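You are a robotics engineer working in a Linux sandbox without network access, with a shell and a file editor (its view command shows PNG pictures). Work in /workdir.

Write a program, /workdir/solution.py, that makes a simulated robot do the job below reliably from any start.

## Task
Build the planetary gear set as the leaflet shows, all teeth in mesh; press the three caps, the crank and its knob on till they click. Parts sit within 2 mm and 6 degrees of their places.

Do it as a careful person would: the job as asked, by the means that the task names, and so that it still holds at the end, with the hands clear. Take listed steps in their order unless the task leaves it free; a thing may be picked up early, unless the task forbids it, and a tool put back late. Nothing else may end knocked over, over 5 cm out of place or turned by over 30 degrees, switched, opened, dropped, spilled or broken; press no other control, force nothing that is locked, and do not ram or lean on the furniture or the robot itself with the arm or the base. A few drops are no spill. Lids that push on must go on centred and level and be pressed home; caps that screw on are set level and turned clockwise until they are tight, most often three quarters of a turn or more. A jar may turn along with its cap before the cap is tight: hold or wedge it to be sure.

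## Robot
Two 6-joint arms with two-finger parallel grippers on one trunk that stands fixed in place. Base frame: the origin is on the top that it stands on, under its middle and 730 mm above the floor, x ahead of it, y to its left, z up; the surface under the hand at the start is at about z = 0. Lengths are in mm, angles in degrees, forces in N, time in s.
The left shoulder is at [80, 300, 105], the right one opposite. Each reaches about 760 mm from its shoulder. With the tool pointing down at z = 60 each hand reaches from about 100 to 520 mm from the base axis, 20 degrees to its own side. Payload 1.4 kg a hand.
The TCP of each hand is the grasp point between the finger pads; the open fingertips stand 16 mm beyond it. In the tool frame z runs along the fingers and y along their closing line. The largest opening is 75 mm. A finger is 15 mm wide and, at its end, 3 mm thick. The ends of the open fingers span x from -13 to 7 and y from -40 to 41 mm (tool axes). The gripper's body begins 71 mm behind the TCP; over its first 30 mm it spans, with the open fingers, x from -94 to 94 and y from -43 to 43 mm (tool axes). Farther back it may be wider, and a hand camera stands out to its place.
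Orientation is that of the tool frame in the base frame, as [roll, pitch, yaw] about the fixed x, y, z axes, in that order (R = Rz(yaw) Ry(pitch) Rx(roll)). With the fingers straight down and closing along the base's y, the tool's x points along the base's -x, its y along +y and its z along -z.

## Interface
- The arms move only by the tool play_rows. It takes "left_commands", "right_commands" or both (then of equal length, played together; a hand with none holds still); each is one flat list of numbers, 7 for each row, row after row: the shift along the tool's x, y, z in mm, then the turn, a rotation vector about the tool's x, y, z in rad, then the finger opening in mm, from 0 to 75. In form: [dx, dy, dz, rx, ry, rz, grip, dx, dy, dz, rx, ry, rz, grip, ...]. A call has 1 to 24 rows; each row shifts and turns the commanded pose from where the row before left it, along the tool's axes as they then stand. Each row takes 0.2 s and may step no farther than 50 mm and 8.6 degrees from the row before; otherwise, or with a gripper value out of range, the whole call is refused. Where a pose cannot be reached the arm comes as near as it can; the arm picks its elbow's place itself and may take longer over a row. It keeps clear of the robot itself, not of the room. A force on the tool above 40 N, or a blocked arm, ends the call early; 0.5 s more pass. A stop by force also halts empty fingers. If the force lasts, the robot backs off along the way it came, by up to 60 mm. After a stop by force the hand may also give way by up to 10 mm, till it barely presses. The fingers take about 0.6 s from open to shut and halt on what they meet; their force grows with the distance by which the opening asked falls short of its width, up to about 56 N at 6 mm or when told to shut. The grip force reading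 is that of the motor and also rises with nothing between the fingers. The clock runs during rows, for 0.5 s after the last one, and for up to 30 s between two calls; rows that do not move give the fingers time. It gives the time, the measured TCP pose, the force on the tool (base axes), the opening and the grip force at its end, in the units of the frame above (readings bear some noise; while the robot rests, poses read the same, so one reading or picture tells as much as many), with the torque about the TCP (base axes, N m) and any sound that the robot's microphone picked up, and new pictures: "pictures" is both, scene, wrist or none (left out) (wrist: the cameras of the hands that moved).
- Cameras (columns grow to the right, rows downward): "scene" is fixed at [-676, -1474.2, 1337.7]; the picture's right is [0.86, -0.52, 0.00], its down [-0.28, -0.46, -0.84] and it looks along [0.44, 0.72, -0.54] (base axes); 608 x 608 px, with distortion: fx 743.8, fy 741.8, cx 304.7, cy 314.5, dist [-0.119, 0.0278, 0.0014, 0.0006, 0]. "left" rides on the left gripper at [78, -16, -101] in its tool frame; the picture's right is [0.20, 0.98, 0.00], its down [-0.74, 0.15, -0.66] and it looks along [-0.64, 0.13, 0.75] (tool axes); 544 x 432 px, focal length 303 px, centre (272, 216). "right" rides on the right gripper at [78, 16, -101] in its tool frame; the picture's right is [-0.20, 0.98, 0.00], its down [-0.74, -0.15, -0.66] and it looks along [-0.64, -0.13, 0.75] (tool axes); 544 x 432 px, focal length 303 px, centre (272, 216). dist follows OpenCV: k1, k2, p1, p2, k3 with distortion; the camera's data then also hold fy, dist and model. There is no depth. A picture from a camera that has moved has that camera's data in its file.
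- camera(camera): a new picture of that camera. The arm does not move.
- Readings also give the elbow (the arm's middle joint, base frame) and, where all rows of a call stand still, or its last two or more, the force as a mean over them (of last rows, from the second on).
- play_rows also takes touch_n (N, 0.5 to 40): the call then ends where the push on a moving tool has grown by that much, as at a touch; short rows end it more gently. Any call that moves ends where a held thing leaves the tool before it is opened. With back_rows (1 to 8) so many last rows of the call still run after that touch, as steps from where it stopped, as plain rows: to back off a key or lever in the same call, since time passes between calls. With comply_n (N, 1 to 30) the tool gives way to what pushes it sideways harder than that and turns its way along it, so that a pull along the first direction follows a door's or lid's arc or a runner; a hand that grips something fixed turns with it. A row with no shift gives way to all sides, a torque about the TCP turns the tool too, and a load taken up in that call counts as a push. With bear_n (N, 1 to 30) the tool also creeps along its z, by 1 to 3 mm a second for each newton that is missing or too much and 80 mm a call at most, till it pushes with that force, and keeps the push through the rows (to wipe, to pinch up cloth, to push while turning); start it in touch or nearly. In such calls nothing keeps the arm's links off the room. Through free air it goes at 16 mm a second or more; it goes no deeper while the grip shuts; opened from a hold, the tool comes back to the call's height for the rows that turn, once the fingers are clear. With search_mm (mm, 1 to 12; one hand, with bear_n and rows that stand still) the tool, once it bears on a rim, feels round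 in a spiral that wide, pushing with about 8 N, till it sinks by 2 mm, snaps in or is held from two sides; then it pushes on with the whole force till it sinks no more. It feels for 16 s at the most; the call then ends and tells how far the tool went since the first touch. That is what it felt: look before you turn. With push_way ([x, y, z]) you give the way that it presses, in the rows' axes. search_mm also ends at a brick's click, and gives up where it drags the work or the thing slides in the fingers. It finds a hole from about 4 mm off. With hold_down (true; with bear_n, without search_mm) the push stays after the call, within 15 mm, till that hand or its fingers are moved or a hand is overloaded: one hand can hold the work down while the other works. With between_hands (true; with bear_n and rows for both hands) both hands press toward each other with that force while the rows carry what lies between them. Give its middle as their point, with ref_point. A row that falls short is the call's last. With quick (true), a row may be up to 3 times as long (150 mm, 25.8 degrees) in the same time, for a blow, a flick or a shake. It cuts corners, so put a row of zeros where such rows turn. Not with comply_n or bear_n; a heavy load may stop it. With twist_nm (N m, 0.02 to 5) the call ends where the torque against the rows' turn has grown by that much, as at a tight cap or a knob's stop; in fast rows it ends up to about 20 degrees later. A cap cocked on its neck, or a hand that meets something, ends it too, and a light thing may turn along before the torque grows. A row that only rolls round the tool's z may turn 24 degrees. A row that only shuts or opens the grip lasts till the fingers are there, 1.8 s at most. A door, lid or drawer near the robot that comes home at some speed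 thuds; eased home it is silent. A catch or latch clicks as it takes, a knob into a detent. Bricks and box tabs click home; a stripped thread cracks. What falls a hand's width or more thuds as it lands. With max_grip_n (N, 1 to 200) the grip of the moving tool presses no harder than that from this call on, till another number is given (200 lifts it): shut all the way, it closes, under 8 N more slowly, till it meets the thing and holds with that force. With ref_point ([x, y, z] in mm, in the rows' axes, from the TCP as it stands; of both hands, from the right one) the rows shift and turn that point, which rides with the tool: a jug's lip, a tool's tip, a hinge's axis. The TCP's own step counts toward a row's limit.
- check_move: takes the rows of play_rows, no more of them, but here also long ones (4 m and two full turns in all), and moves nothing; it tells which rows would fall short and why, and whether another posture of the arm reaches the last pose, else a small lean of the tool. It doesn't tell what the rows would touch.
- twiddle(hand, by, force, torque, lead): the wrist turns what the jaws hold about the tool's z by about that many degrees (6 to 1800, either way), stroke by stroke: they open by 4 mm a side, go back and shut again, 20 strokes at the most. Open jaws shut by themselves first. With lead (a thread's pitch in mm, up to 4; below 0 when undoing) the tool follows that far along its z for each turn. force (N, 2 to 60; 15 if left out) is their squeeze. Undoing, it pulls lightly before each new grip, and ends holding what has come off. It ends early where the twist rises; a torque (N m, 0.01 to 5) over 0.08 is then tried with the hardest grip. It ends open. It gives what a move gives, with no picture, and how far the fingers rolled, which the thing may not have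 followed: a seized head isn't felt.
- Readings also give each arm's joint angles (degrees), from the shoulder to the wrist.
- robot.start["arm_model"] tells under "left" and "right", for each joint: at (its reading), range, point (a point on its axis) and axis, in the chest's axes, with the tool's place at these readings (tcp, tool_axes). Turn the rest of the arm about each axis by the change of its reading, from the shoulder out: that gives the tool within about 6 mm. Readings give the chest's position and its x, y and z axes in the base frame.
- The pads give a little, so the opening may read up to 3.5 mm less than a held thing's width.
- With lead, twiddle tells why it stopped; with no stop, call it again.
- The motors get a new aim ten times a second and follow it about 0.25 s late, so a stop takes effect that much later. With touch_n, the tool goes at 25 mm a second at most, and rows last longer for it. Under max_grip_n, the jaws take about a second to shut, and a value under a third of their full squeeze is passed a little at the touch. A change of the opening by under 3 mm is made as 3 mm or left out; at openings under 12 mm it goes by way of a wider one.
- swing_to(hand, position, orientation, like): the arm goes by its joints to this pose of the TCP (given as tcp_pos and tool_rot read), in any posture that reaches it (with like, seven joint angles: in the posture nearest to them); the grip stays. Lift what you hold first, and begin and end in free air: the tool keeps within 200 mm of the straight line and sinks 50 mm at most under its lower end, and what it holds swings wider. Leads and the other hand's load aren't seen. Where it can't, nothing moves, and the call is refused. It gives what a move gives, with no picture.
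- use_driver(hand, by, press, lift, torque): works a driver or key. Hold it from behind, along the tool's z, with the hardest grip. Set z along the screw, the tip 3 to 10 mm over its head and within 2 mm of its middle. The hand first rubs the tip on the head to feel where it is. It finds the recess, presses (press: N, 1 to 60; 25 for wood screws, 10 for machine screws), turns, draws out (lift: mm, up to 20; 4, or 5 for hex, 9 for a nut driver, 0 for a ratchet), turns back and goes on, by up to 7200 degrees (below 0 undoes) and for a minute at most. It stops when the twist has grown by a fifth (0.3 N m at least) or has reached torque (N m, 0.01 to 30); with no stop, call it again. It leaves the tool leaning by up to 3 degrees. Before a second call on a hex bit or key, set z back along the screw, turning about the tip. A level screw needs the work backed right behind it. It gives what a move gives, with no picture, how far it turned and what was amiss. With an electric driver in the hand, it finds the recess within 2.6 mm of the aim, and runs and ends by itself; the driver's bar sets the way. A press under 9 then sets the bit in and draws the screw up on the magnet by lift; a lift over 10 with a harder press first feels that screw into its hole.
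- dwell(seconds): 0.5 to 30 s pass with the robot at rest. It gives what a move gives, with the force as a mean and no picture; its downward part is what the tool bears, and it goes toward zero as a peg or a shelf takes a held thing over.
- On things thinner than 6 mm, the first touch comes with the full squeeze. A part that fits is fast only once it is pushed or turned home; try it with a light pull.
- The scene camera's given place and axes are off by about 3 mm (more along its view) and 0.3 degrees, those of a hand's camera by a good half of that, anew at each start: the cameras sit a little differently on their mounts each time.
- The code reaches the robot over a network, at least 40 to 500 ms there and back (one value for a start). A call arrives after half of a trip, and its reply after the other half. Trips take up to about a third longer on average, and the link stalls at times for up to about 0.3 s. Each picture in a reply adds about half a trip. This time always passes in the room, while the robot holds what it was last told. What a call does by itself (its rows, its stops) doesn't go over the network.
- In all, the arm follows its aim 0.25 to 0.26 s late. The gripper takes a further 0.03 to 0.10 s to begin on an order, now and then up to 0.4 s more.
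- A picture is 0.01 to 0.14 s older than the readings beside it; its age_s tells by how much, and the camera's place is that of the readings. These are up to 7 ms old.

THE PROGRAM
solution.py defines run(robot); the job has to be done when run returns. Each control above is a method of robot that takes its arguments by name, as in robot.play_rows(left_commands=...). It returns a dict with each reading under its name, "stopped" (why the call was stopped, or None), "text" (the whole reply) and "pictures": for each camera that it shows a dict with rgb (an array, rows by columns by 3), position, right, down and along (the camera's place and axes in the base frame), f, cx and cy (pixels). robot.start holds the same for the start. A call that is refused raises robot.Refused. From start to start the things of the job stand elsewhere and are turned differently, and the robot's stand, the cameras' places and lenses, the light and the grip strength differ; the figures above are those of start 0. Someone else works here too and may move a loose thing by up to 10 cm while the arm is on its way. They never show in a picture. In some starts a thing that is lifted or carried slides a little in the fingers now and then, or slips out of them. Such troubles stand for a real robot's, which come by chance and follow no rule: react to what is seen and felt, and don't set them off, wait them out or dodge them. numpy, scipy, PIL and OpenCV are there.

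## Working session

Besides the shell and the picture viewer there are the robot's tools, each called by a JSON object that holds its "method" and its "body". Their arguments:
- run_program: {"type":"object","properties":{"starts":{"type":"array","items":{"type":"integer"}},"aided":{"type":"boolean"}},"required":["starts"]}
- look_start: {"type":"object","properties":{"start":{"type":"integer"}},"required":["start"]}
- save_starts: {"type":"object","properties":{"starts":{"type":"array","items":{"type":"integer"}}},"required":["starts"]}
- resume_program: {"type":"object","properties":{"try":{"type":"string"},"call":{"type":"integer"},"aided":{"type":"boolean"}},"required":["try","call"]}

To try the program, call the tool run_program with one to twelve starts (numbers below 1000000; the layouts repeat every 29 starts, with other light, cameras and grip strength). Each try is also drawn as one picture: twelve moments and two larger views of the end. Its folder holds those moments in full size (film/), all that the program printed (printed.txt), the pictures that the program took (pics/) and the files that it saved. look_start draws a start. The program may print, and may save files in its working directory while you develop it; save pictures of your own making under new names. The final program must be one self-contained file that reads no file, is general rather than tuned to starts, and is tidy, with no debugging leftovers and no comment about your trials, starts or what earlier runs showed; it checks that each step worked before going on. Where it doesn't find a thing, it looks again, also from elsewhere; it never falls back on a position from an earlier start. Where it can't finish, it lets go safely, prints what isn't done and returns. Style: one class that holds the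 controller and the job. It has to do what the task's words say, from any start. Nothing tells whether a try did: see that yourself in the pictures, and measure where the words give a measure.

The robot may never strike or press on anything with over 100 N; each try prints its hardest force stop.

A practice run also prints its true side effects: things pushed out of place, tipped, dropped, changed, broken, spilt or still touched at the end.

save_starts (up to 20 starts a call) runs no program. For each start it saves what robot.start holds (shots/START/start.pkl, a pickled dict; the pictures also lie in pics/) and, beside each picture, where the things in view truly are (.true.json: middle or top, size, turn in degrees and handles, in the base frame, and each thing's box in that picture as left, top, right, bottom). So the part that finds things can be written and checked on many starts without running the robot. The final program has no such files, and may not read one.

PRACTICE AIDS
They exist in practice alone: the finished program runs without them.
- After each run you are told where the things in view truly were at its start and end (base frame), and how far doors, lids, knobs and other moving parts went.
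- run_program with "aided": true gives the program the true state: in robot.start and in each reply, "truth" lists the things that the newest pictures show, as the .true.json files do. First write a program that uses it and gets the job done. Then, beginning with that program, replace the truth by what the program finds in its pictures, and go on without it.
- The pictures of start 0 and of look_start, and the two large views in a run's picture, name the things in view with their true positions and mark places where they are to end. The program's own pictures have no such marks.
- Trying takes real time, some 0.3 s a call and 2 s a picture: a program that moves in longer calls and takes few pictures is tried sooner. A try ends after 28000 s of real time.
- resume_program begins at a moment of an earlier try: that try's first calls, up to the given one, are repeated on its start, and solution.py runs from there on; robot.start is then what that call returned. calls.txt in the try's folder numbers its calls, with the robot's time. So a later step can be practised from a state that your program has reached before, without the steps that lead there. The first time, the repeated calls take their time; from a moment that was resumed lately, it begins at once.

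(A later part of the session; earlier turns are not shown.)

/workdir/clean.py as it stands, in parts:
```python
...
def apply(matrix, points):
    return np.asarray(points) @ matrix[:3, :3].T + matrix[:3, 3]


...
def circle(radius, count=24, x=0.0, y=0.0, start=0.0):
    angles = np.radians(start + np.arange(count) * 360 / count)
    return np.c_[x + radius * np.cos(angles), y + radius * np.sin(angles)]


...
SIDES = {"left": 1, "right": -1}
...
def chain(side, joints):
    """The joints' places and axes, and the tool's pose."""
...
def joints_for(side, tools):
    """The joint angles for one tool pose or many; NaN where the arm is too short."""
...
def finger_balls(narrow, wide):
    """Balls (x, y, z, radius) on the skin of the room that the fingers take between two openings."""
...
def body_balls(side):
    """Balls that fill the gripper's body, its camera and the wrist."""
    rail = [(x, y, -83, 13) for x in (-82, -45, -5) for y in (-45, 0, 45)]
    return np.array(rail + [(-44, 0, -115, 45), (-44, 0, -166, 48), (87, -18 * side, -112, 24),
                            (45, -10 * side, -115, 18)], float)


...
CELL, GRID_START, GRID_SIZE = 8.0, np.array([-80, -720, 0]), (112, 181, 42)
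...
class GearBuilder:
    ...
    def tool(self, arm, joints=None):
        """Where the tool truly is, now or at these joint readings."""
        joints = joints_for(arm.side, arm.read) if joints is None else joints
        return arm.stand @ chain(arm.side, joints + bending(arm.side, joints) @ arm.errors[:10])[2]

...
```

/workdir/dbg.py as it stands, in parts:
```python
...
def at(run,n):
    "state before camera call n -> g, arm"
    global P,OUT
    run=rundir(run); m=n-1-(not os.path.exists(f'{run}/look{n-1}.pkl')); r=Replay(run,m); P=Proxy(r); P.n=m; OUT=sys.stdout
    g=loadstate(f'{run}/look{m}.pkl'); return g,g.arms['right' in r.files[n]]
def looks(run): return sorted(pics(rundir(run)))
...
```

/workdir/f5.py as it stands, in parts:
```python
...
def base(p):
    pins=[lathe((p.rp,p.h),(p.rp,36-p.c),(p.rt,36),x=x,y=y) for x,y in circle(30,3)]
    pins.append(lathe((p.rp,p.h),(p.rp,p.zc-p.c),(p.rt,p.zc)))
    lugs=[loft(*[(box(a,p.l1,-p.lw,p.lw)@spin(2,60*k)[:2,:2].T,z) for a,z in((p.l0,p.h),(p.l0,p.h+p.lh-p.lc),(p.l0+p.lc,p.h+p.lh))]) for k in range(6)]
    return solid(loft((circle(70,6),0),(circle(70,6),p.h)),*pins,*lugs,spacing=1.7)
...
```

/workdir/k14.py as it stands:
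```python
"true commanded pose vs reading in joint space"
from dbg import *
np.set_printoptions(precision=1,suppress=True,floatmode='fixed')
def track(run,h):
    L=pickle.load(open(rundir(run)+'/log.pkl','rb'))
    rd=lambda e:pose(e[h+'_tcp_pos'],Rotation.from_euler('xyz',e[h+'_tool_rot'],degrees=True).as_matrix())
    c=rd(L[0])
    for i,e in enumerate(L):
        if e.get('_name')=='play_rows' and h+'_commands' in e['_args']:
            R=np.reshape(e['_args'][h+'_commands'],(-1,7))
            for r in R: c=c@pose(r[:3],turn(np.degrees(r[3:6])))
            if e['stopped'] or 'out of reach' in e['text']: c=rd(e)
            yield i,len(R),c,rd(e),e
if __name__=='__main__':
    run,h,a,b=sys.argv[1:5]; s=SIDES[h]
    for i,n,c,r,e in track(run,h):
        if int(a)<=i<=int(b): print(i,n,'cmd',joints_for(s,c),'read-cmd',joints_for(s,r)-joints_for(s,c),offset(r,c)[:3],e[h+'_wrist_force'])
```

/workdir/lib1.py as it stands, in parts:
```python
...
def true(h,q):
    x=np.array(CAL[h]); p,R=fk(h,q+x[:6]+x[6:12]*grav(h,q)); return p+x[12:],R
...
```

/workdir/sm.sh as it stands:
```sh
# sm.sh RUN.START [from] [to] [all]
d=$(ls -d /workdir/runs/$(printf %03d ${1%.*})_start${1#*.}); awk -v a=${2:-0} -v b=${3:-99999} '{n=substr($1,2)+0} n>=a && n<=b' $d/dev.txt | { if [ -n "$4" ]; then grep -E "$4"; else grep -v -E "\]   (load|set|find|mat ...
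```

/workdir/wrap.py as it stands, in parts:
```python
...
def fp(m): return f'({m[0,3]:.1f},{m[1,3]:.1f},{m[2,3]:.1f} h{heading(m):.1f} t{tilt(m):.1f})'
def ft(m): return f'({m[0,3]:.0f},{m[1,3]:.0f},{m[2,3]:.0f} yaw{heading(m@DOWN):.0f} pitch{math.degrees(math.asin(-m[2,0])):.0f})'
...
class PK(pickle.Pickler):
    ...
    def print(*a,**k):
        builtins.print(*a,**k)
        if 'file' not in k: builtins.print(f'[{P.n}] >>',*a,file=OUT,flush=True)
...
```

```bash
cd /workdir && ls runs | tail -12; cat runs/030_start58/printed.txt | tail -5; sh sm.sh 30.58 | tail -12
```

```text
029_start27
029_start28
030_start53
030_start58
030_start59
030_start60
030_start61
030_start62
030_start63
030_start64
030_start65
030_start66
Setback: the left arm did not get there (stopped in row 6 (left hand): the held thing left the tool; the commanded pose is now the measured one).
Setback: the ring gear slipped out of the fingers.
[54 74] SURVEY 1 sightings 78
[54 74] PLAN ring (442.3,400.6 h0.7) left (492,404,18 yaw96 pitch-0) 
[75 111]       [] 24 z 63.3 F [0.0, -0.5, -0.6] o 0.0 STOP
[75] >> Setback: the left arm did not get there (STOP
[77] >> Setback: the ring slipped out of the fingers.
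```

```bash
cd /workdir && cat > q1.py <<'E'
from dbg import *
run='30.63'
L=looks(run); print([n for n in L if 270<n<390])
g,arm=at(run,min(n for n in L if n>300))
t=g.tool(arm); print(ft(t), fp(g.base.pose))
for nm,b in (('f',finger_balls(33,40)),('b',body_balls(arm.side))):
    pts=apply(t,b[:,:3]); soft=ndimage.map_coordinates(g.room,((pts-GRID_START)/CELL).T,order=1)-b[:,3]
    print(nm,np.c_[pts,soft][np.argsort(soft)[:4]])
pl,ax,_=chain(arm.side,joints_for(arm.side,arm.read)); print(pl)
print(json.load(open(glob.glob('shots/5/*scene*.true.json')[0])) if glob.glob('shots/5/*scene*.true.json') else os.listdir('shots/5'))
E
python q1.py; python k14.py 30.63 right 268 282; ls runs/030_start63/film
```

```text
[271, 275, 281, 290, 296, 306, 311, 321, 327, 333, 351, 357, 376, 380]
(437,-34,75 yaw8 pitch6) (403.0,-36.8,2.1 h-2.2 t0.3)
f [[478.99 -65.79 114.55  82.48]
 [486.18 -69.47 129.24  82.57]
 [471.99 -61.73 101.9   83.2 ]
 [465.57 -58.01  90.3   83.69]]
b [[515.3  -70.97 165.36  61.75]
 [509.2  -26.39 166.25  67.64]
 [503.09  18.18 167.14  73.59]
 [468.49 -32.52 194.06  83.19]]
[[  60.   -300.    105.  ]
 [  76.59 -288.82  105.  ]
 [ 252.15 -170.51  262.72]
 [ 454.93  -33.86  324.6 ]
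 [ 466.35  -26.16  251.89]
 [ 466.35  -26.16  251.89]]
['start.pkl', 'pics']
268 1 cmd [ 46.5  19.2 104.6  46.8  91.2  21.8] read-cmd [-0.1 -0.0  0.1 -0.0 -0.1  0.0] [-0.1 -0.2 -0.1] [-0.4, -0.7, 0.0]
269 6 cmd [46.4 16.5 97.6 56.5 91.2 21.7] read-cmd [-0.0  0.4  0.1 -0.0 -0.1 -0.1] [-0.5 -0.4 -2.5] [2.1, 1.2, -1.0]
272 24 cmd [36.2 46.9 48.2 76.1 91.4 27.5] read-cmd [ 0.3 -0.4  0.5 -0.4  0.0 -0.1] [-1.0  1.6  1.4] [7.2, 5.2, 3.0]
273 8 cmd [33.8 53.7 36.9 80.6 91.5 28.8] read-cmd [ 0.1  0.0 -0.1 -1.4 -0.1 -0.1] [4.2 4.6 0.3] [-2.3, -2.1, -1.5]
276 1 cmd [33.8 54.8 35.1 82.7 92.0 28.9] read-cmd [ 0.0 -0.3  0.7 -3.2 -0.4 -0.2] [ 8.8  7.2 -0.6] [2.4, 2.2, 0.3]
277 1 cmd [33.9 55.0 34.5 84.0 92.1 28.9] read-cmd [-0.1  0.0 -0.6 -4.9 -0.0 -0.2] [19.1 12.2  2.2] [-9.2, -5.5, -3.4]
278 3 cmd [33.8 56.4 29.5 82.5 92.2 28.7] read-cmd [ 0.1  0.6  0.3 -5.6  0.1  0.1] [18.5 13.2 -4.2] [6.4, 3.9, -0.7]
279 4 cmd [33.8 54.9 34.4 82.6 91.9 28.8] read-cmd [-0.1  0.2  0.0 -3.3 -0.0 -0.1] [11.9  7.1 -1.2] [5.5, 3.3, 0.5]
282 2 cmd [34.0 53.7 36.9 83.5 91.5 28.8] read-cmd [ 0.0  0.6 -0.7 -3.9  0.1  0.0] [15.4 10.3 -2.4] [7.0, 4.2, 0.0]
00_0s.png
01_39s.png
02_64s.png
03_119s.png
04_166s.png
05_261s.png
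06_366s.png
07_457s.png
08_626s.png
09_863s.png
10_957s.png
11_1091s.png
```

```bash
cd /workdir && python - <<'E'
import pickle
L=pickle.load(open('runs/030_start63/log.pkl','rb'))
for i in list(range(272,284))+list(range(330,386)):
    e=L[i]
    if e['_name']=='play_rows': print(i,e['clock'],e['right_joint angles'],e['right_wrist_force'],e['right_moment'],e['right_tcp_pos'])
E
```

```text
272 452.9 [36.4, 46.5, 0.0, 48.5, 75.8, 91.4, 27.4] [7.2, 5.2, 3.0] [-0.05, 0.04, 0.01] [421.0, -13.5, 81.0]
273 455.1 [34.0, 53.8, 0.0, 36.6, 79.3, 91.3, 28.7] [-2.3, -2.1, -1.5] [0.06, -0.1, 0.06] [451.1, -15.7, 75.0]
276 457.4 [33.8, 54.4, 0.0, 35.9, 79.4, 91.5, 28.7] [2.4, 2.2, 0.3] [0.13, -0.17, 0.0] [453.7, -16.6, 73.6]
277 458.2 [33.8, 54.9, 0.0, 34.1, 78.9, 92.1, 28.7] [-9.2, -5.5, -3.4] [0.24, -0.42, -0.06] [460.9, -13.5, 77.0]
278 459.5 [33.9, 57.1, 0.0, 29.5, 77.1, 92.3, 28.9] [6.4, 3.9, -0.7] [0.26, -0.35, -0.04] [477.9, -1.9, 80.6]
279 460.9 [33.8, 55.0, 0.0, 34.5, 79.2, 91.9, 28.7] [5.5, 3.3, 0.5] [0.12, -0.22, -0.02] [458.5, -14.9, 74.7]
282 463.7 [34.0, 54.4, 0.0, 36.1, 79.7, 91.7, 28.8] [7.0, 4.2, 0.0] [0.2, -0.23, 0.0] [451.3, -16.3, 72.7]
283 464.6 [34.0, 53.8, 0.0, 37.0, 79.9, 91.4, 28.7] [7.3, 3.7, 0.4] [0.17, -0.24, 0.04] [448.2, -17.9, 73.6]
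330 509.7 [34.0, 51.5, 0.0, 39.6, 80.8, 92.2, 29.2] [-5.5, -3.2, -3.4] [0.37, -0.51, 0.02] [440.3, -25.3, 80.3]
331 510.8 [34.1, 52.0, 0.0, 39.3, 80.7, 92.4, 29.3] [6.6, 4.0, 0.3] [0.2, -0.24, 0.03] [441.0, -24.1, 78.4]
334 513.1 [34.0, 52.5, 0.0, 37.9, 80.2, 92.0, 29.0] [-5.9, -3.6, -3.3] [0.25, -0.38, 0.0] [446.5, -20.5, 80.2]
335 513.9 [34.1, 52.4, 0.0, 39.5, 80.6, 92.0, 29.1] [1.8, 1.4, 0.1] [0.15, -0.27, -0.02] [439.9, -24.2, 73.9]
336 514.8 [33.9, 52.4, 0.0, 38.2, 80.4, 91.8, 28.9] [6.4, 5.4, 1.5] [0.12, -0.24, -0.04] [445.0, -22.0, 79.5]
337 515.5 [34.0, 52.1, 0.0, 39.5, 80.6, 91.8, 28.9] [2.0, 1.1, 0.8] [0.12, -0.18, 0.02] [440.1, -24.0, 76.6]
338 516.5 [34.0, 52.2, 0.0, 38.3, 80.3, 91.8, 28.9] [-8.7, -6.3, -4.1] [0.21, -0.29, 0.01] [444.3, -21.4, 80.7]
339 517.2 [34.0, 52.8, 0.0, 37.6, 80.1, 91.7, 28.9] [-5.8, -4.7, -4.2] [0.23, -0.35, -0.03] [447.1, -19.6, 78.7]
340 518.0 [34.1, 52.8, 0.0, 38.2, 80.3, 91.7, 28.9] [7.6, 4.4, 1.1] [0.17, -0.28, 0.03] [443.8, -20.7, 76.6]
341 518.8 [34.0, 52.7, 0.0, 37.6, 80.1, 91.7, 28.9] [-3.5, -2.1, -2.5] [0.22, -0.37, -0.01] [446.9, -19.5, 80.1]
342 519.5 [34.0, 52.5, 0.0, 39.1, 80.5, 91.7, 28.9] [3.1, 3.3, 0.2] [0.13, -0.23, 0.0] [441.1, -23.1, 75.2]
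343 520.3 [34.0, 52.1, 0.0, 38.8, 80.4, 91.7, 28.9] [-9.1, -5.4, -4.4] [0.2, -0.31, 0.02] [442.9, -22.5, 79.9]
344 521.0 [34.0, 52.1, 0.0, 38.6, 80.4, 91.7, 28.9] [-3.8, -2.2, -2.1] [0.13, -0.22, 0.0] [443.4, -22.2, 80.4]
345 521.8 [34.0, 52.1, 0.0, 38.8, 80.4, 91.7, 28.9] [-0.6, 0.3, -0.7] [0.09, -0.22, -0.02] [442.5, -22.3, 79.4]
346 522.5 [34.0, 52.6, 0.0, 37.8, 80.1, 91.7, 28.9] [-8.9, -6.3, -3.5] [0.2, -0.29, 0.02] [446.1, -19.6, 79.8]
347 523.5 [34.0, 51.2, 0.0, 44.7, 79.3, 91.7, 28.9] [8.2, 5.8, 1.7] [-0.02, 0.04, 0.0] [430.1, -30.7, 61.8]
348 524.5 [33.9, 50.8, 0.0, 43.7, 81.4, 91.6, 28.7] [3.7, 3.1, -0.9] [0.12, -0.22, -0.01] [426.0, -34.3, 69.1]
349 525.9 [33.9, 51.8, 0.0, 39.8, 80.5, 91.7, 28.7] [1.2, 0.5, -0.1] [0.15, -0.17, -0.02] [440.0, -24.6, 77.5]
352 528.5 [34.1, 52.1, 0.0, 38.7, 80.3, 92.0, 28.8] [-2.2, -2.0, -1.0] [0.14, -0.2, 0.02] [443.3, -21.8, 79.5]
353 529.4 [33.9, 51.8, 0.0, 40.7, 80.5, 92.2, 29.2] [-8.3, -4.8, -3.5] [0.05, -0.09, -0.07] [438.3, -27.3, 73.6]
354 530.4 [34.0, 52.4, 0.0, 37.5, 80.1, 92.2, 29.2] [-4.2, -2.1, -3.2] [0.31, -0.49, 0.02] [447.8, -20.4, 82.5]
355 531.6 [34.0, 52.0, 0.0, 40.5, 80.6, 92.0, 29.2] [2.2, 1.1, 0.3] [0.02, -0.05, -0.02] [437.8, -26.6, 72.7]
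358 534.5 [34.1, 51.9, 0.0, 39.6, 79.9, 92.0, 29.2] [8.9, 5.8, 2.7] [-0.06, 0.03, 0.07] [442.0, -22.4, 77.1]
359 535.3 [34.0, 52.0, 0.0, 39.8, 79.2, 92.1, 29.2] [7.8, 5.2, 1.5] [0.0, 0.05, -0.02] [444.8, -22.0, 75.5]
360 536.0 [34.0, 52.2, 0.0, 39.5, 79.2, 91.7, 29.2] [-3.0, -2.1, -0.4] [0.04, -0.03, -0.01] [444.5, -20.4, 75.4]
361 536.8 [34.0, 52.3, 0.0, 39.7, 79.1, 91.7, 29.2] [2.0, 1.1, 0.3] [0.0, 0.02, 0.01] [444.4, -20.3, 73.6]
362 537.6 [34.1, 52.3, 0.0, 38.9, 79.7, 92.2, 29.2] [-4.4, -3.6, -2.3] [0.02, -0.04, 0.0] [444.7, -20.5, 77.6]
363 538.3 [34.2, 52.4, 0.0, 39.9, 79.2, 92.1, 29.2] [2.8, 2.1, 0.3] [0.0, 0.05, 0.0] [443.6, -21.2, 72.3]
364 539.1 [34.3, 52.2, 0.0, 39.9, 78.8, 92.0, 29.5] [7.6, 4.2, 1.9] [0.01, 0.07, 0.06] [444.6, -19.0, 74.3]
365 539.9 [34.1, 52.1, 0.0, 40.5, 78.6, 91.9, 29.4] [2.3, 1.3, 0.2] [0.01, 0.01, -0.01] [444.2, -20.5, 71.9]
366 540.6 [34.1, 52.0, 0.0, 40.4, 78.7, 91.9, 29.4] [-0.7, -1.0, -0.4] [-0.01, 0.0, -0.01] [444.2, -20.5, 73.1]
367 541.4 [34.1, 52.2, 0.0, 39.1, 79.1, 91.9, 29.4] [-4.1, -3.0, -1.6] [0.02, -0.01, 0.01] [446.1, -19.1, 77.5]
368 542.2 [34.1, 52.4, 0.0, 39.8, 78.7, 92.0, 29.4] [1.4, 1.7, 1.1] [-0.03, 0.04, 0.0] [445.1, -19.5, 72.8]
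369 542.9 [34.1, 52.3, 0.0, 39.9, 78.7, 91.9, 29.4] [0.4, 0.1, -0.2] [0.01, 0.0, -0.01] [445.5, -19.9, 73.2]
370 543.7 [34.0, 52.1, 0.0, 42.5, 76.7, 91.9, 29.4] [-3.3, -1.3, -0.5] [0.02, 0.02, -0.02] [445.6, -21.1, 63.0]
371 544.5 [34.3, 51.4, 0.0, 43.5, 75.8, 92.0, 29.4] [9.2, 5.2, 2.0] [-0.01, 0.04, 0.03] [445.0, -18.3, 65.0]
372 545.3 [34.0, 51.4, 0.0, 43.5, 75.9, 91.9, 29.4] [-6.0, -3.8, -2.2] [0.02, -0.05, 0.03] [446.5, -20.5, 65.1]
373 546.1 [34.2, 51.3, 0.0, 43.2, 76.0, 92.0, 29.4] [3.9, 2.0, 0.6] [-0.02, 0.0, 0.03] [446.2, -18.7, 66.8]
374 546.8 [34.1, 51.3, 0.0, 43.3, 75.9, 91.9, 29.3] [5.7, 4.4, 0.8] [0.01, 0.03, -0.03] [445.9, -19.8, 65.7]
377 549.4 [34.1, 51.4, 0.0, 43.4, 75.8, 91.9, 29.3] [-0.9, -0.4, 0.3] [0.01, -0.02, -0.02] [446.3, -20.0, 65.4]
378 550.1 [34.0, 51.2, 0.0, 44.3, 74.9, 91.9, 28.9] [0.1, 0.2, -0.2] [-0.02, -0.02, -0.01] [447.2, -19.6, 62.7]
381 552.7 [34.0, 51.2, 0.0, 44.4, 74.9, 91.9, 28.8] [2.5, 1.9, 1.3] [-0.02, 0.0, -0.01] [446.9, -20.4, 62.3]
382 553.4 [34.0, 51.2, 0.0, 44.4, 74.9, 92.0, 29.1] [1.8, 1.4, 0.9] [0.0, -0.01, -0.02] [447.0, -20.4, 62.3]
383 554.2 [34.0, 51.2, 0.0, 44.4, 74.9, 92.0, 29.1] [0.6, 0.0, -0.9] [-0.02, -0.03, 0.01] [447.0, -20.4, 62.3]
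384 554.9 [34.1, 51.1, 0.0, 44.2, 75.1, 92.4, 29.1] [2.1, 2.3, 1.1] [0.02, 0.02, 0.0] [447.1, -20.8, 64.0]
385 555.7 [34.1, 51.1, 0.0, 44.2, 75.1, 92.4, 29.1] [0.9, -0.1, 0.2] [0.02, 0.02, 0.04] [447.3, -20.5, 63.9]
```

View /workdir/runs/030_start63/film/07_457s.png

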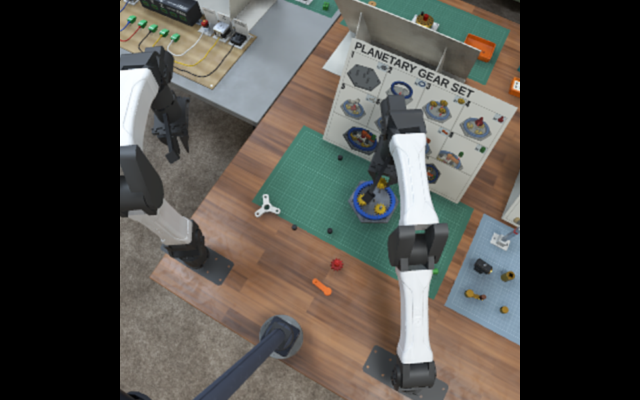

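```bash
cd /workdir && cat > q2.py <<'E'
from k14 import *
import matplotlib; matplotlib.use('Agg'); import matplotlib.pyplot as plt
E
python -c "import matplotlib" 2>&1; cat > q2.py <<'E'
from k14 import *
rows=[]
for d in sorted(glob.glob('runs/02[2-9]_start*')+glob.glob('runs/030_start*')):
    if not os.path.exists(d+'/log.pkl'): continue
    run=d[5:8].lstrip('0')+'.'+d.split('start')[1]
    for h,s in SIDES.items():
        try:
            T=[(i,joints_for(s,c),joints_for(s,r),np.array(e[h+'_moment'])) for i,n,c,r,e in track(run,h)]
        except Exception as ex: print(run,ex); continue
        T=[t for t in T if t[1][3]>76]
        if T:
            lag=np.array([t[2][3]-t[1][3] for t in T]); k=np.argmax([t[2][3] for t in T]); w=np.argmin(lag)
            print(run,h,len(T),'maxread',T[k][0],T[k][2][1:],'lag %.1f'%lag[k],'| worst lag %.1f'%lag[w],T[w][0],T[w][2][1:4])
E
python q2.py; sh sm.sh 30.63 0 60 "left|right"
```

```text
Traceback (most recent call last):
  File "<string>", line 1, in <module>
    import matplotlib
ModuleNotFoundError: No module named 'matplotlib'
22.7 left 12 maxread 613 [ 10.8  90.5  81.5 105.6 -21.3] lag 0.2 | worst lag -0.4 598 [45.6 78.9 76.5]
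22.7 right 2 maxread 574 [-1.8 97.9 80.7 90.2  0.2] lag 0.2 | worst lag 0.2 573 [ 5.5 93.8 77.8]
23.10 left 26 maxread 11 [-19.4 112.4  87.0  90.1  -0.2] lag 0.1 | worst lag -0.8 339 [44.4 52.2 78.1]
23.10 right 29 maxread 25 [-19.5 112.7  86.9  89.9  -0.4] lag 0.0 | worst lag -0.7 516 [43.0 51.7 83.6]
23.11 left 133 maxread 841 [-19.1 111.9  87.4  90.0  -4.5] lag 0.6 | worst lag -0.8 321 [44.5 57.0 78.9]
23.11 right 98 maxread 827 [-20.3 113.0  87.3  90.2  21.4] lag 0.2 | worst lag -0.1 624 [-20.2 113.0  87.0]
23.12 left 95 maxread 630 [-20.0 113.0  87.3  89.9  19.4] lag 0.1 | worst lag -1.4 498 [44.7 52.9 76.9]
23.12 right 158 maxread 789 [-19.7 112.3  87.6  90.2  13.8] lag 2.6 | worst lag -1.0 140 [50.8 50.1 75.6]
23.13 left 102 maxread 559 [-19.9 112.7  87.6  89.8 -18.5] lag -0.2 | worst lag -1.1 39 [40.4 65.7 75.3]
23.13 right 63 maxread 632 [-20.3 113.1  87.4  90.2  21.2] lag 0.5 | worst lag -0.3 17 [17.5 75.2 80.0]
23.14 left 114 maxread 752 [-20.3 112.8  87.6  89.9  21.0] lag 0.1 | worst lag -0.4 780 [ -7.5 103.6  81.7]
23.14 right 108 maxread 557 [-19.9 112.6  87.5  90.0  19.3] lag 0.1 | worst lag -0.6 458 [39.0 59.4 76.4]
23.15 left 64 maxread 11 [-19.4 112.4  87.0  90.0  -0.3] lag -0.0 | worst lag -1.3 396 [42.2 59.0 77.2]
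23.15 right 10 maxread 25 [-19.7 112.7  87.1  90.1   0.4] lag 0.1 | worst lag -0.2 295 [-1.1 95.0 79.6]
23.8 left 175 maxread 576 [-19.8 112.6  87.3  90.1 -18.0] lag -0.2 | worst lag -0.6 163 [49.6 45.3 80.2]
23.8 right 169 maxread 1012 [-20.3 112.9  87.4  90.0 -22.7] lag 0.3 | worst lag -1.0 248 [42.4 61.1 77.0]
23.9 left 37 maxread 11 [-19.5 112.7  86.9  90.1  -0.3] lag -0.1 | worst lag -0.9 185 [45.7 54.7 77.8]
23.9 right 79 maxread 25 [-19.8 112.8  86.8  90.2   0.1] lag -0.2 | worst lag -0.7 567 [-1.9 98.1 80.4]
24.9 right 2 maxread 535 [28.9 69.9 76.7 94.7 49.6] lag -0.1 | worst lag -0.1 535 [28.9 69.9 76.7]
25.11 left 24 maxread 512 [ 4.3 97.7 85.7 99.5  4.3] lag 0.5 | worst lag -0.6 301 [46.0 54.6 79.5]
25.11 right 9 maxread 31 [-19.9 115.5  84.5  89.9  -0.8] lag 0.2 | worst lag -0.3 29 [-14.6 110.5  83.0]
25.13 left 17 maxread 13 [-20.0 115.7  84.4  90.1  -0.0] lag 0.2 | worst lag -0.3 37 [40.2 63.7 76.4]
25.13 right 9 maxread 31 [-20.1 115.9  84.1  90.0  -0.5] lag -0.0 | worst lag -0.1 23 [18.2 75.0 79.9]
26.16 left 58 maxread 13 [-20.1 115.8  84.3  90.1  -0.4] lag 0.1 | worst lag -1.3 548 [41.7 85.6 80.0]
26.16 right 19 maxread 31 [-20.2 116.0  84.1  90.0  -0.7] lag -0.0 | worst lag -0.7 199 [55.3 38.3 77.6]
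26.17 left 60 maxread 197 [-20.1 115.8  84.3  90.1   8.0] lag 0.2 | worst lag -1.6 118 [56.4 39.6 75.1]
26.17 right 60 maxread 240 [  59.1   29.4   86.9   99.2 -106.1] lag -0.2 | worst lag -0.7 239 [59.0 30.1 86.5]
26.18 left 54 maxread 13 [-19.9 115.9  84.2  89.9  -0.6] lag 0.0 | worst lag -2.3 531 [40.5 65.2 74.3]
26.18 right 51 maxread 31 [-20.1 115.9  84.3  90.1  -0.1] lag 0.1 | worst lag -0.7 180 [47.6 54.7 76.8]
26.19 left 70 maxread 13 [-20.1 116.1  84.2  90.2  -0.0] lag -0.1 | worst lag -0.7 39 [43.5 59.5 79.4]
26.19 right 11 maxread 31 [-19.7 115.5  84.1  90.1  -0.4] lag 0.1 | worst lag -0.9 156 [42.9 44.9 78.5]
26.20 left 28 maxread 13 [-19.9 115.8  84.2  90.1   0.1] lag -0.0 | worst lag -0.4 493 [46.3 54.4 80.2]
26.20 right 28 maxread 31 [-20.3 116.3  84.1  90.0  -0.5] lag -0.1 | worst lag -1.3 184 [48.4 49.4 82.3]
26.21 left 33 maxread 529 [ 25.8 102.9  85.8 138.1 -45.6] lag -0.0 | worst lag -0.5 314 [46.5 52.5 80.0]
26.21 right 30 maxread 189 [62.6 28.8 84.7 63.6 99.0] lag 0.7 | worst lag -0.4 195 [59.5 38.3 78.1]
28.18 left 8 maxread 631 [35.4 56.9 85.6 81.6 94.2] lag 0.2 | worst lag -0.1 641 [40.8 51.5 78.2]
29.22 left 26 maxread 19 [-20.0 116.0  84.1  90.0  -0.4] lag -0.2 | worst lag -0.5 393 [ 3.2 93.7 80.0]
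29.22 right 39 maxread 46 [-20.1 116.0  84.3  90.2   0.3] lag 0.2 | worst lag -0.8 172 [46.7 51.0 82.0]
29.23 left 83 maxread 19 [-19.9 115.9  84.1  90.1   0.1] lag -0.2 | worst lag -0.6 142 [49.5 48.0 79.5]
29.23 right 35 maxread 46 [-20.4 115.8  84.2  90.0  -0.0] lag -0.0 | worst lag -0.8 246 [50.5 47.5 77.7]
29.24 left 15 maxread 19 [-20.1 116.0  84.1  90.0  -0.4] lag -0.2 | worst lag -0.5 73 [41.8 62.1 75.9]
29.24 right 251 maxread 46 [-19.7 115.7  84.2  90.0  -0.1] lag 0.0 | worst lag -0.4 168 [49.7 46.4 75.7]
29.25 left 20 maxread 19 [-20.0 115.9  84.1  89.9  -0.8] lag -0.2 | worst lag -0.3 303 [34.4 69.1 77.0]
29.25 right 88 maxread 256 [52.6 36.9 84.7 87.8 -0.3] lag -0.5 | worst lag -1.0 234 [52.6 42.4 79.5]
29.26 left 38 maxread 263 [ 58.5  29.9  86.1  71.2 107.6] lag 0.0 | worst lag -2.1 259 [57.2 32.9 84.1]
29.26 right 9 maxread 46 [-20.0 116.1  84.3  90.0  -0.3] lag -0.2 | worst lag -0.7 34 [17.7 75.6 79.5]
29.27 left 23 maxread 19 [-19.7 115.8  84.0  89.9  -0.1] lag -0.2 | worst lag -0.7 238 [50.4 43.9 82.4]
29.27 right 9 maxread 46 [-19.8 115.7  84.3  90.1  -0.2] lag -0.0 | worst lag -0.5 34 [17.4 75.4 79.8]
29.28 left 58 maxread 705 [36.1 57.3 86.4 79.0 88.5] lag 0.9 | worst lag -0.5 197 [43.9 55.4 79.5]
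29.28 right 25 maxread 46 [-19.8 115.5  84.6  89.8  -0.6] lag 0.3 | worst lag -0.4 114 [44.5 54.0 77.4]
30.63 left 77 maxread 77 [-20.0 115.9  84.3  90.1   7.6] lag -0.2 | worst lag -2.5 677 [47.7 54.5 74.3]
30.63 right 84 maxread 104 [-20.0 115.8  84.4  89.8   7.5] lag 0.0 | worst lag -10.4 293 [55.8 30.9 77.8]
30.65 left 163 maxread 835 [-20.0 115.7  84.4  90.3   4.3] lag 0.3 | worst lag -0.5 1009 [ -7.6 103.5  81.6]
30.65 right 153 maxread 802 [-19.9 115.6  84.4  90.1  -3.4] lag 0.5 | worst lag -0.5 28 [11.1 84.1 79.0]
[54 73]     left [ 1.13 -0.15  0.55  2.12  1.22  3.05  0.07  0.08  0.   -0.04 -0.48  0.65 -0.05 -0.09 -0.81] [ 75.87 -16.34 -99.63]
[54 73]     right [-0.95 -0.04  1.08  2.81 -0.47 -3.48  0.06  0.17  0.19 -0.03  0.48 -0.65 -0.26 -0.18 -1.08] [  77.13   17.38 -101.31]
[54 73] PLAN ring (380.3,261.5 h1.4) left (430,266,18 yaw96 pitch-0) 
```

```bash
cd /workdir && python pic.py 2 1 30.63 281: 327: ; ls runs/030_start63/pics | head -5; ls shots/5/pics; ls v | head
```

```text
000_left.json
000_left.png
000_right.json
000_right.png
000_scene.json
000_left.json
000_left.png
000_left.true.json
000_right.json
000_right.png
000_right.true.json
000_scene.json
000_scene.png
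000_scene.true.json
a.png
b.png
fm_left.png
fm_right.png
med_left.png
med_right.png
sc0.png
sc1.png
x
```

View /workdir/v/a.png

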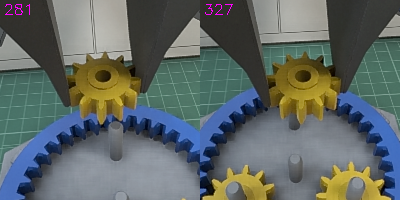

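```bash
cd /workdir && python - <<'E'
import cv2,json,numpy as np
a=cv2.imread('runs/030_start63/pics/000_scene.png'); d=json.load(open('runs/030_start63/pics/000_scene.json')); print(d)
R=np.array([d['right'],d['down'],d['along']]); 
def pr(p):
    q=R@(np.array(p,float)-d['position']); x,y=q[:2]/q[2]; r=x*x+y*y; k=d.get('dist',[0]*5); s=1+k[0]*r+k[1]*r*r
    return np.array([x*s*d.get('fx',d.get('f'))+d['cx'],y*s*d['fy']+d['cy']])
c=pr([455,-34,200]).astype(int); S=5
b=cv2.resize(a[c[1]-90:c[1]+90,c[0]-100:c[0]+100],None,fx=S,fy=S,interpolation=cv2.INTER_CUBIC)
for p in ([455,-34,325],[455,-34,0],[515,-70,165],[466,-26,252]):
    cv2.circle(b,tuple(((pr(p)-c+[100,90])*S).astype(int).tolist()),4,(255,0,255),-1)
cv2.imwrite('v/a.png',b)
E
cat shots/5/pics/000_scene.true.json | python -c "
import json,sys
d=json.load(sys.stdin)
for t in (d if isinstance(d,list) else d.get('things',d)): print(str(t)[:200])"
```

```text
{'position': [22.7, -96.2, 945.1], 'right': [0.4928, -0.8702, 0.0], 'down': [-0.8129, -0.4604, -0.3566], 'along': [0.3103, 0.1757, -0.9343], 'f': 573.6, 'cx': 304.7, 'cy': 314.5, 'fy': 572.1, 'dist': [-0.119, 0.0278, 0.0014, 0.0006, 0], 'model': 'radial', 'age_s': 0.073}
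{'name': 'gear base', 'centre': [418.0, -31.0, 18.0], 'size': [121.0, 140.0, 36.0], 'yaw': -88.0, 'tilt': 0, 'foot_top_z': [0.0, 36.0], 'box': [284, 207, 364, 290]}
{'name': 'ring gear', 'centre': [394.0, 264.0, 6.0], 'size': [112.0, 112.0, 11.0], 'yaw': 102.0, 'tilt': 0, 'foot_top_z': [0.0, 11.0], 'box': [103, 236, 174, 304]}
{'name': 'planet gear', 'centre': [235.0, -182.0, 6.0], 'size': [34.0, 34.0, 12.0], 'yaw': -57.0, 'tilt': 0, 'foot_top_z': [0.0, 12.0], 'box': [417, 345, 439, 368]}
{'name': 'planet gear', 'centre': [294.0, -58.0, 6.0], 'size': [34.0, 34.0, 12.0], 'yaw': 73.0, 'tilt': 0, 'foot_top_z': [0.0, 12.0], 'box': [334, 311, 355, 334]}
{'name': 'planet gear', 'centre': [432.0, -145.0, 6.0], 'size': [34.0, 34.0, 12.0], 'yaw': 83.0, 'tilt': 0, 'foot_top_z': [0.0, 12.0], 'box': [383, 226, 405, 248]}
{'name': 'sun gear', 'centre': [219.0, -28.0, 21.0], 'size': [34.0, 34.0, 41.0], 'yaw': 64.0, 'tilt': 0, 'foot_top_z': [0.0, 41.0], 'box': [317, 359, 339, 382]}
{'name': 'planet carrier', 'centre': [266.0, 203.0, 4.0], 'size': [70.0, 62.0, 8.0], 'yaw': -172.0, 'tilt': 0, 'foot_top_z': [0.0, 8.0], 'box': [154, 327, 196, 372]}
{'name': 'pin cap', 'centre': [252.0, 116.0, 6.0], 'size': [14.0, 14.0, 12.0], 'yaw': -22.0, 'tilt': 0, 'foot_top_z': [0.0, 12.0], 'box': [227, 348, 237, 359]}
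{'name': 'pin cap', 'centre': [290.0, 30.0, 6.0], 'size': [14.0, 14.0, 12.0], 'yaw': 121.0, 'tilt': 0, 'foot_top_z': [0.0, 12.0], 'box': [283, 322, 292, 332]}
{'name': 'pin cap', 'centre': [494.0, 110.0, 6.0], 'size': [14.0, 14.0, 12.0], 'yaw': -37.0, 'tilt': 0, 'foot_top_z': [0.0, 12.0], 'box': [230, 203, 240, 213]}
{'name': 'crank arm', 'centre': [152.0, -23.0, 9.0], 'size': [56.0, 20.0, 18.0], 'yaw': 80.0, 'tilt': 0, 'foot_top_z': [0.0, 18.0], 'box': [308, 409, 345, 425]}
{'name': 'crank knob', 'centre': [324.0, -253.0, 7.0], 'size': [15.0, 15.0, 20.0], 'yaw': 119.0, 'tilt': 90, 'foot_top_z': [0.0, 15.0], 'box': [460, 293, 475, 306]}
{'name': 'vise head', 'centre': [390.0, -355.0, 23.0], 'size': [38.0, 22.0, 46.0], 'yaw': -98.0, 'tilt': 0, 'foot_top_z': [0.0, 46.0], 'box': [516, 244, 544, 266]}
{'name': 'rotary crank', 'centre': [317.0, -369.0, 12.0], 'size': [48.0, 20.0, 24.0], 'yaw': -80.0, 'tilt': 0, 'foot_top_z': [0.0, 24.0], 'box': [525, 295, 547, 309]}
{'name': 'brass sleeve', 'centre': [400.0, -425.0, 18.0], 'size': [22.0, 22.0, 36.0], 'yaw': -82.0, 'tilt': 0, 'foot_top_z': [0.0, 36.0], 'box': [559, 238, 575, 258]}
{'name': 'knurled nut', 'centre': [320.0, -450.0, 7.0], 'size': [18.0, 18.0, 14.0], 'yaw': 90.0, 'tilt': 0, 'foot_top_z': [0.0, 14.0]}
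```

View /workdir/v/a.png

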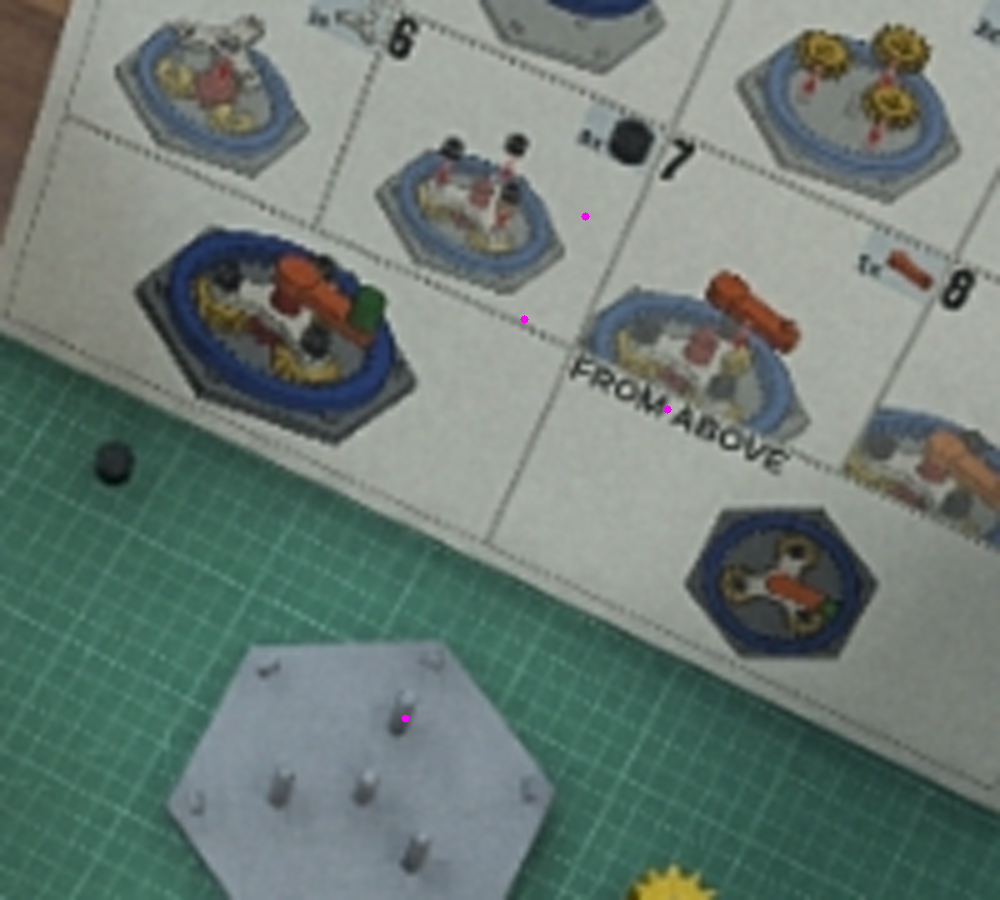

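```bash
cd /workdir && cat > q3.py <<'E'
from k14 import *
T=[(i,joints_for(-1,c),joints_for(-1,r),np.array(e['right_moment'])) for i,n,c,r,e in track('30.63','right') if 272<i<356]
T=[t for t in T if t[1][3]-t[2][3]>1.5]
X=np.array([[1,t[2][1]-53,t[2][2]-38,t[1][3]-t[2][3]] for t in T]); y=np.array([t[2][3] for t in T])
c=np.linalg.lstsq(X,y,rcond=None)[0]; np.set_printoptions(precision=3); print(len(T),c,(y-X@c).std())
for t in T[::4]: print(t[0],t[2],t[1][3]-t[2][3],np.linalg.norm(t[3]))
E
python q3.py; sh sm.sh 30.63 270 335 "mat|set"
```

```text
25 [80.297 -0.324  0.223  0.014] 0.19977353425255348
276 [33.783 54.441 35.814 79.521 91.557 28.738] 3.196911152453282 0.21400934559032697
282 [34.009 54.302 36.271 79.612 91.681 28.794] 3.936280795841114 0.3047950130825634
288 [33.765 53.703 35.918 79.711 91.589 28.780] 5.338085945235122 0.340587727318528
294 [33.993 54.089 35.836 79.440 91.403 28.521] 6.642935213003554 0.6629479617586889
300 [34.021 53.303 37.758 80.447 91.362 28.615] 9.214978265216743 0.5967411499134277
314 [34.032 52.687 37.259 80.272 91.515 28.626] 1.601471800791245 0.6807348970047005
330 [34.012 51.711 39.285 80.965 92.235 29.214] 2.3936542588143794 0.6303967004989794
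[271 447]   mat None
[275 456]   mat None
[275 456]   set (406.0,-37.8,1.4 h-2.6 t0.1) 1.00/69 0.88/310 0.82/136 0.83/133 [23.2, -4.9, 84.0] 
[281 462]   mat None
[281 462]   set (405.3,-37.3,1.9 h-2.4 t0.1) 0.94/60 0.79/307 0.89/119 0.88/113 [23.2, -4.9, 83.9] 
[290 470]   mat None
[290 470]   set (403.8,-37.8,1.9 h-2.3 t0.3) 0.95/63 0.80/303 0.84/130 0.87/123 [23.2, -4.9, 83.8] 
[296 476]   mat None
[296 476]   set (403.0,-36.8,2.1 h-2.2 t0.3) 1.00/69 0.82/314 0.90/124 0.89/120 [23.1, -4.8, 83.8] 
[306 485]   mat None
[306 485]   set (403.4,-37.8,1.7 h-2.2 t0.3) 0.95/63 0.81/309 0.85/129 0.84/121 [23.1, -5.0, 83.8] 
[311 490]   mat None
[311 490]   set (403.3,-37.9,1.7 h-2.2 t0.3) 0.91/69 0.89/308 0.80/149 0.78/148 [23.1, -5.1, 83.7] 
[321 501]   mat None
[321 501]   set (403.5,-38.3,1.5 h-2.3 t0.3) 0.97/61 0.80/313 0.86/129 0.85/125 [23.1, -5.1, 83.9] 
[327 506]   mat None
[327 506]   set (404.1,-38.7,1.6 h-2.3 t0.2) 0.97/85 0.89/334 0.83/157 0.75/137 [23.0, -5.1, 83.6] 
[333 512]   mat None
[333 512]   set (403.3,-37.5,1.7 h-2.2 t0.2) 0.95/75 0.88/327 0.81/157 0.79/153 [23.0, -4.9, 83.7] 
```

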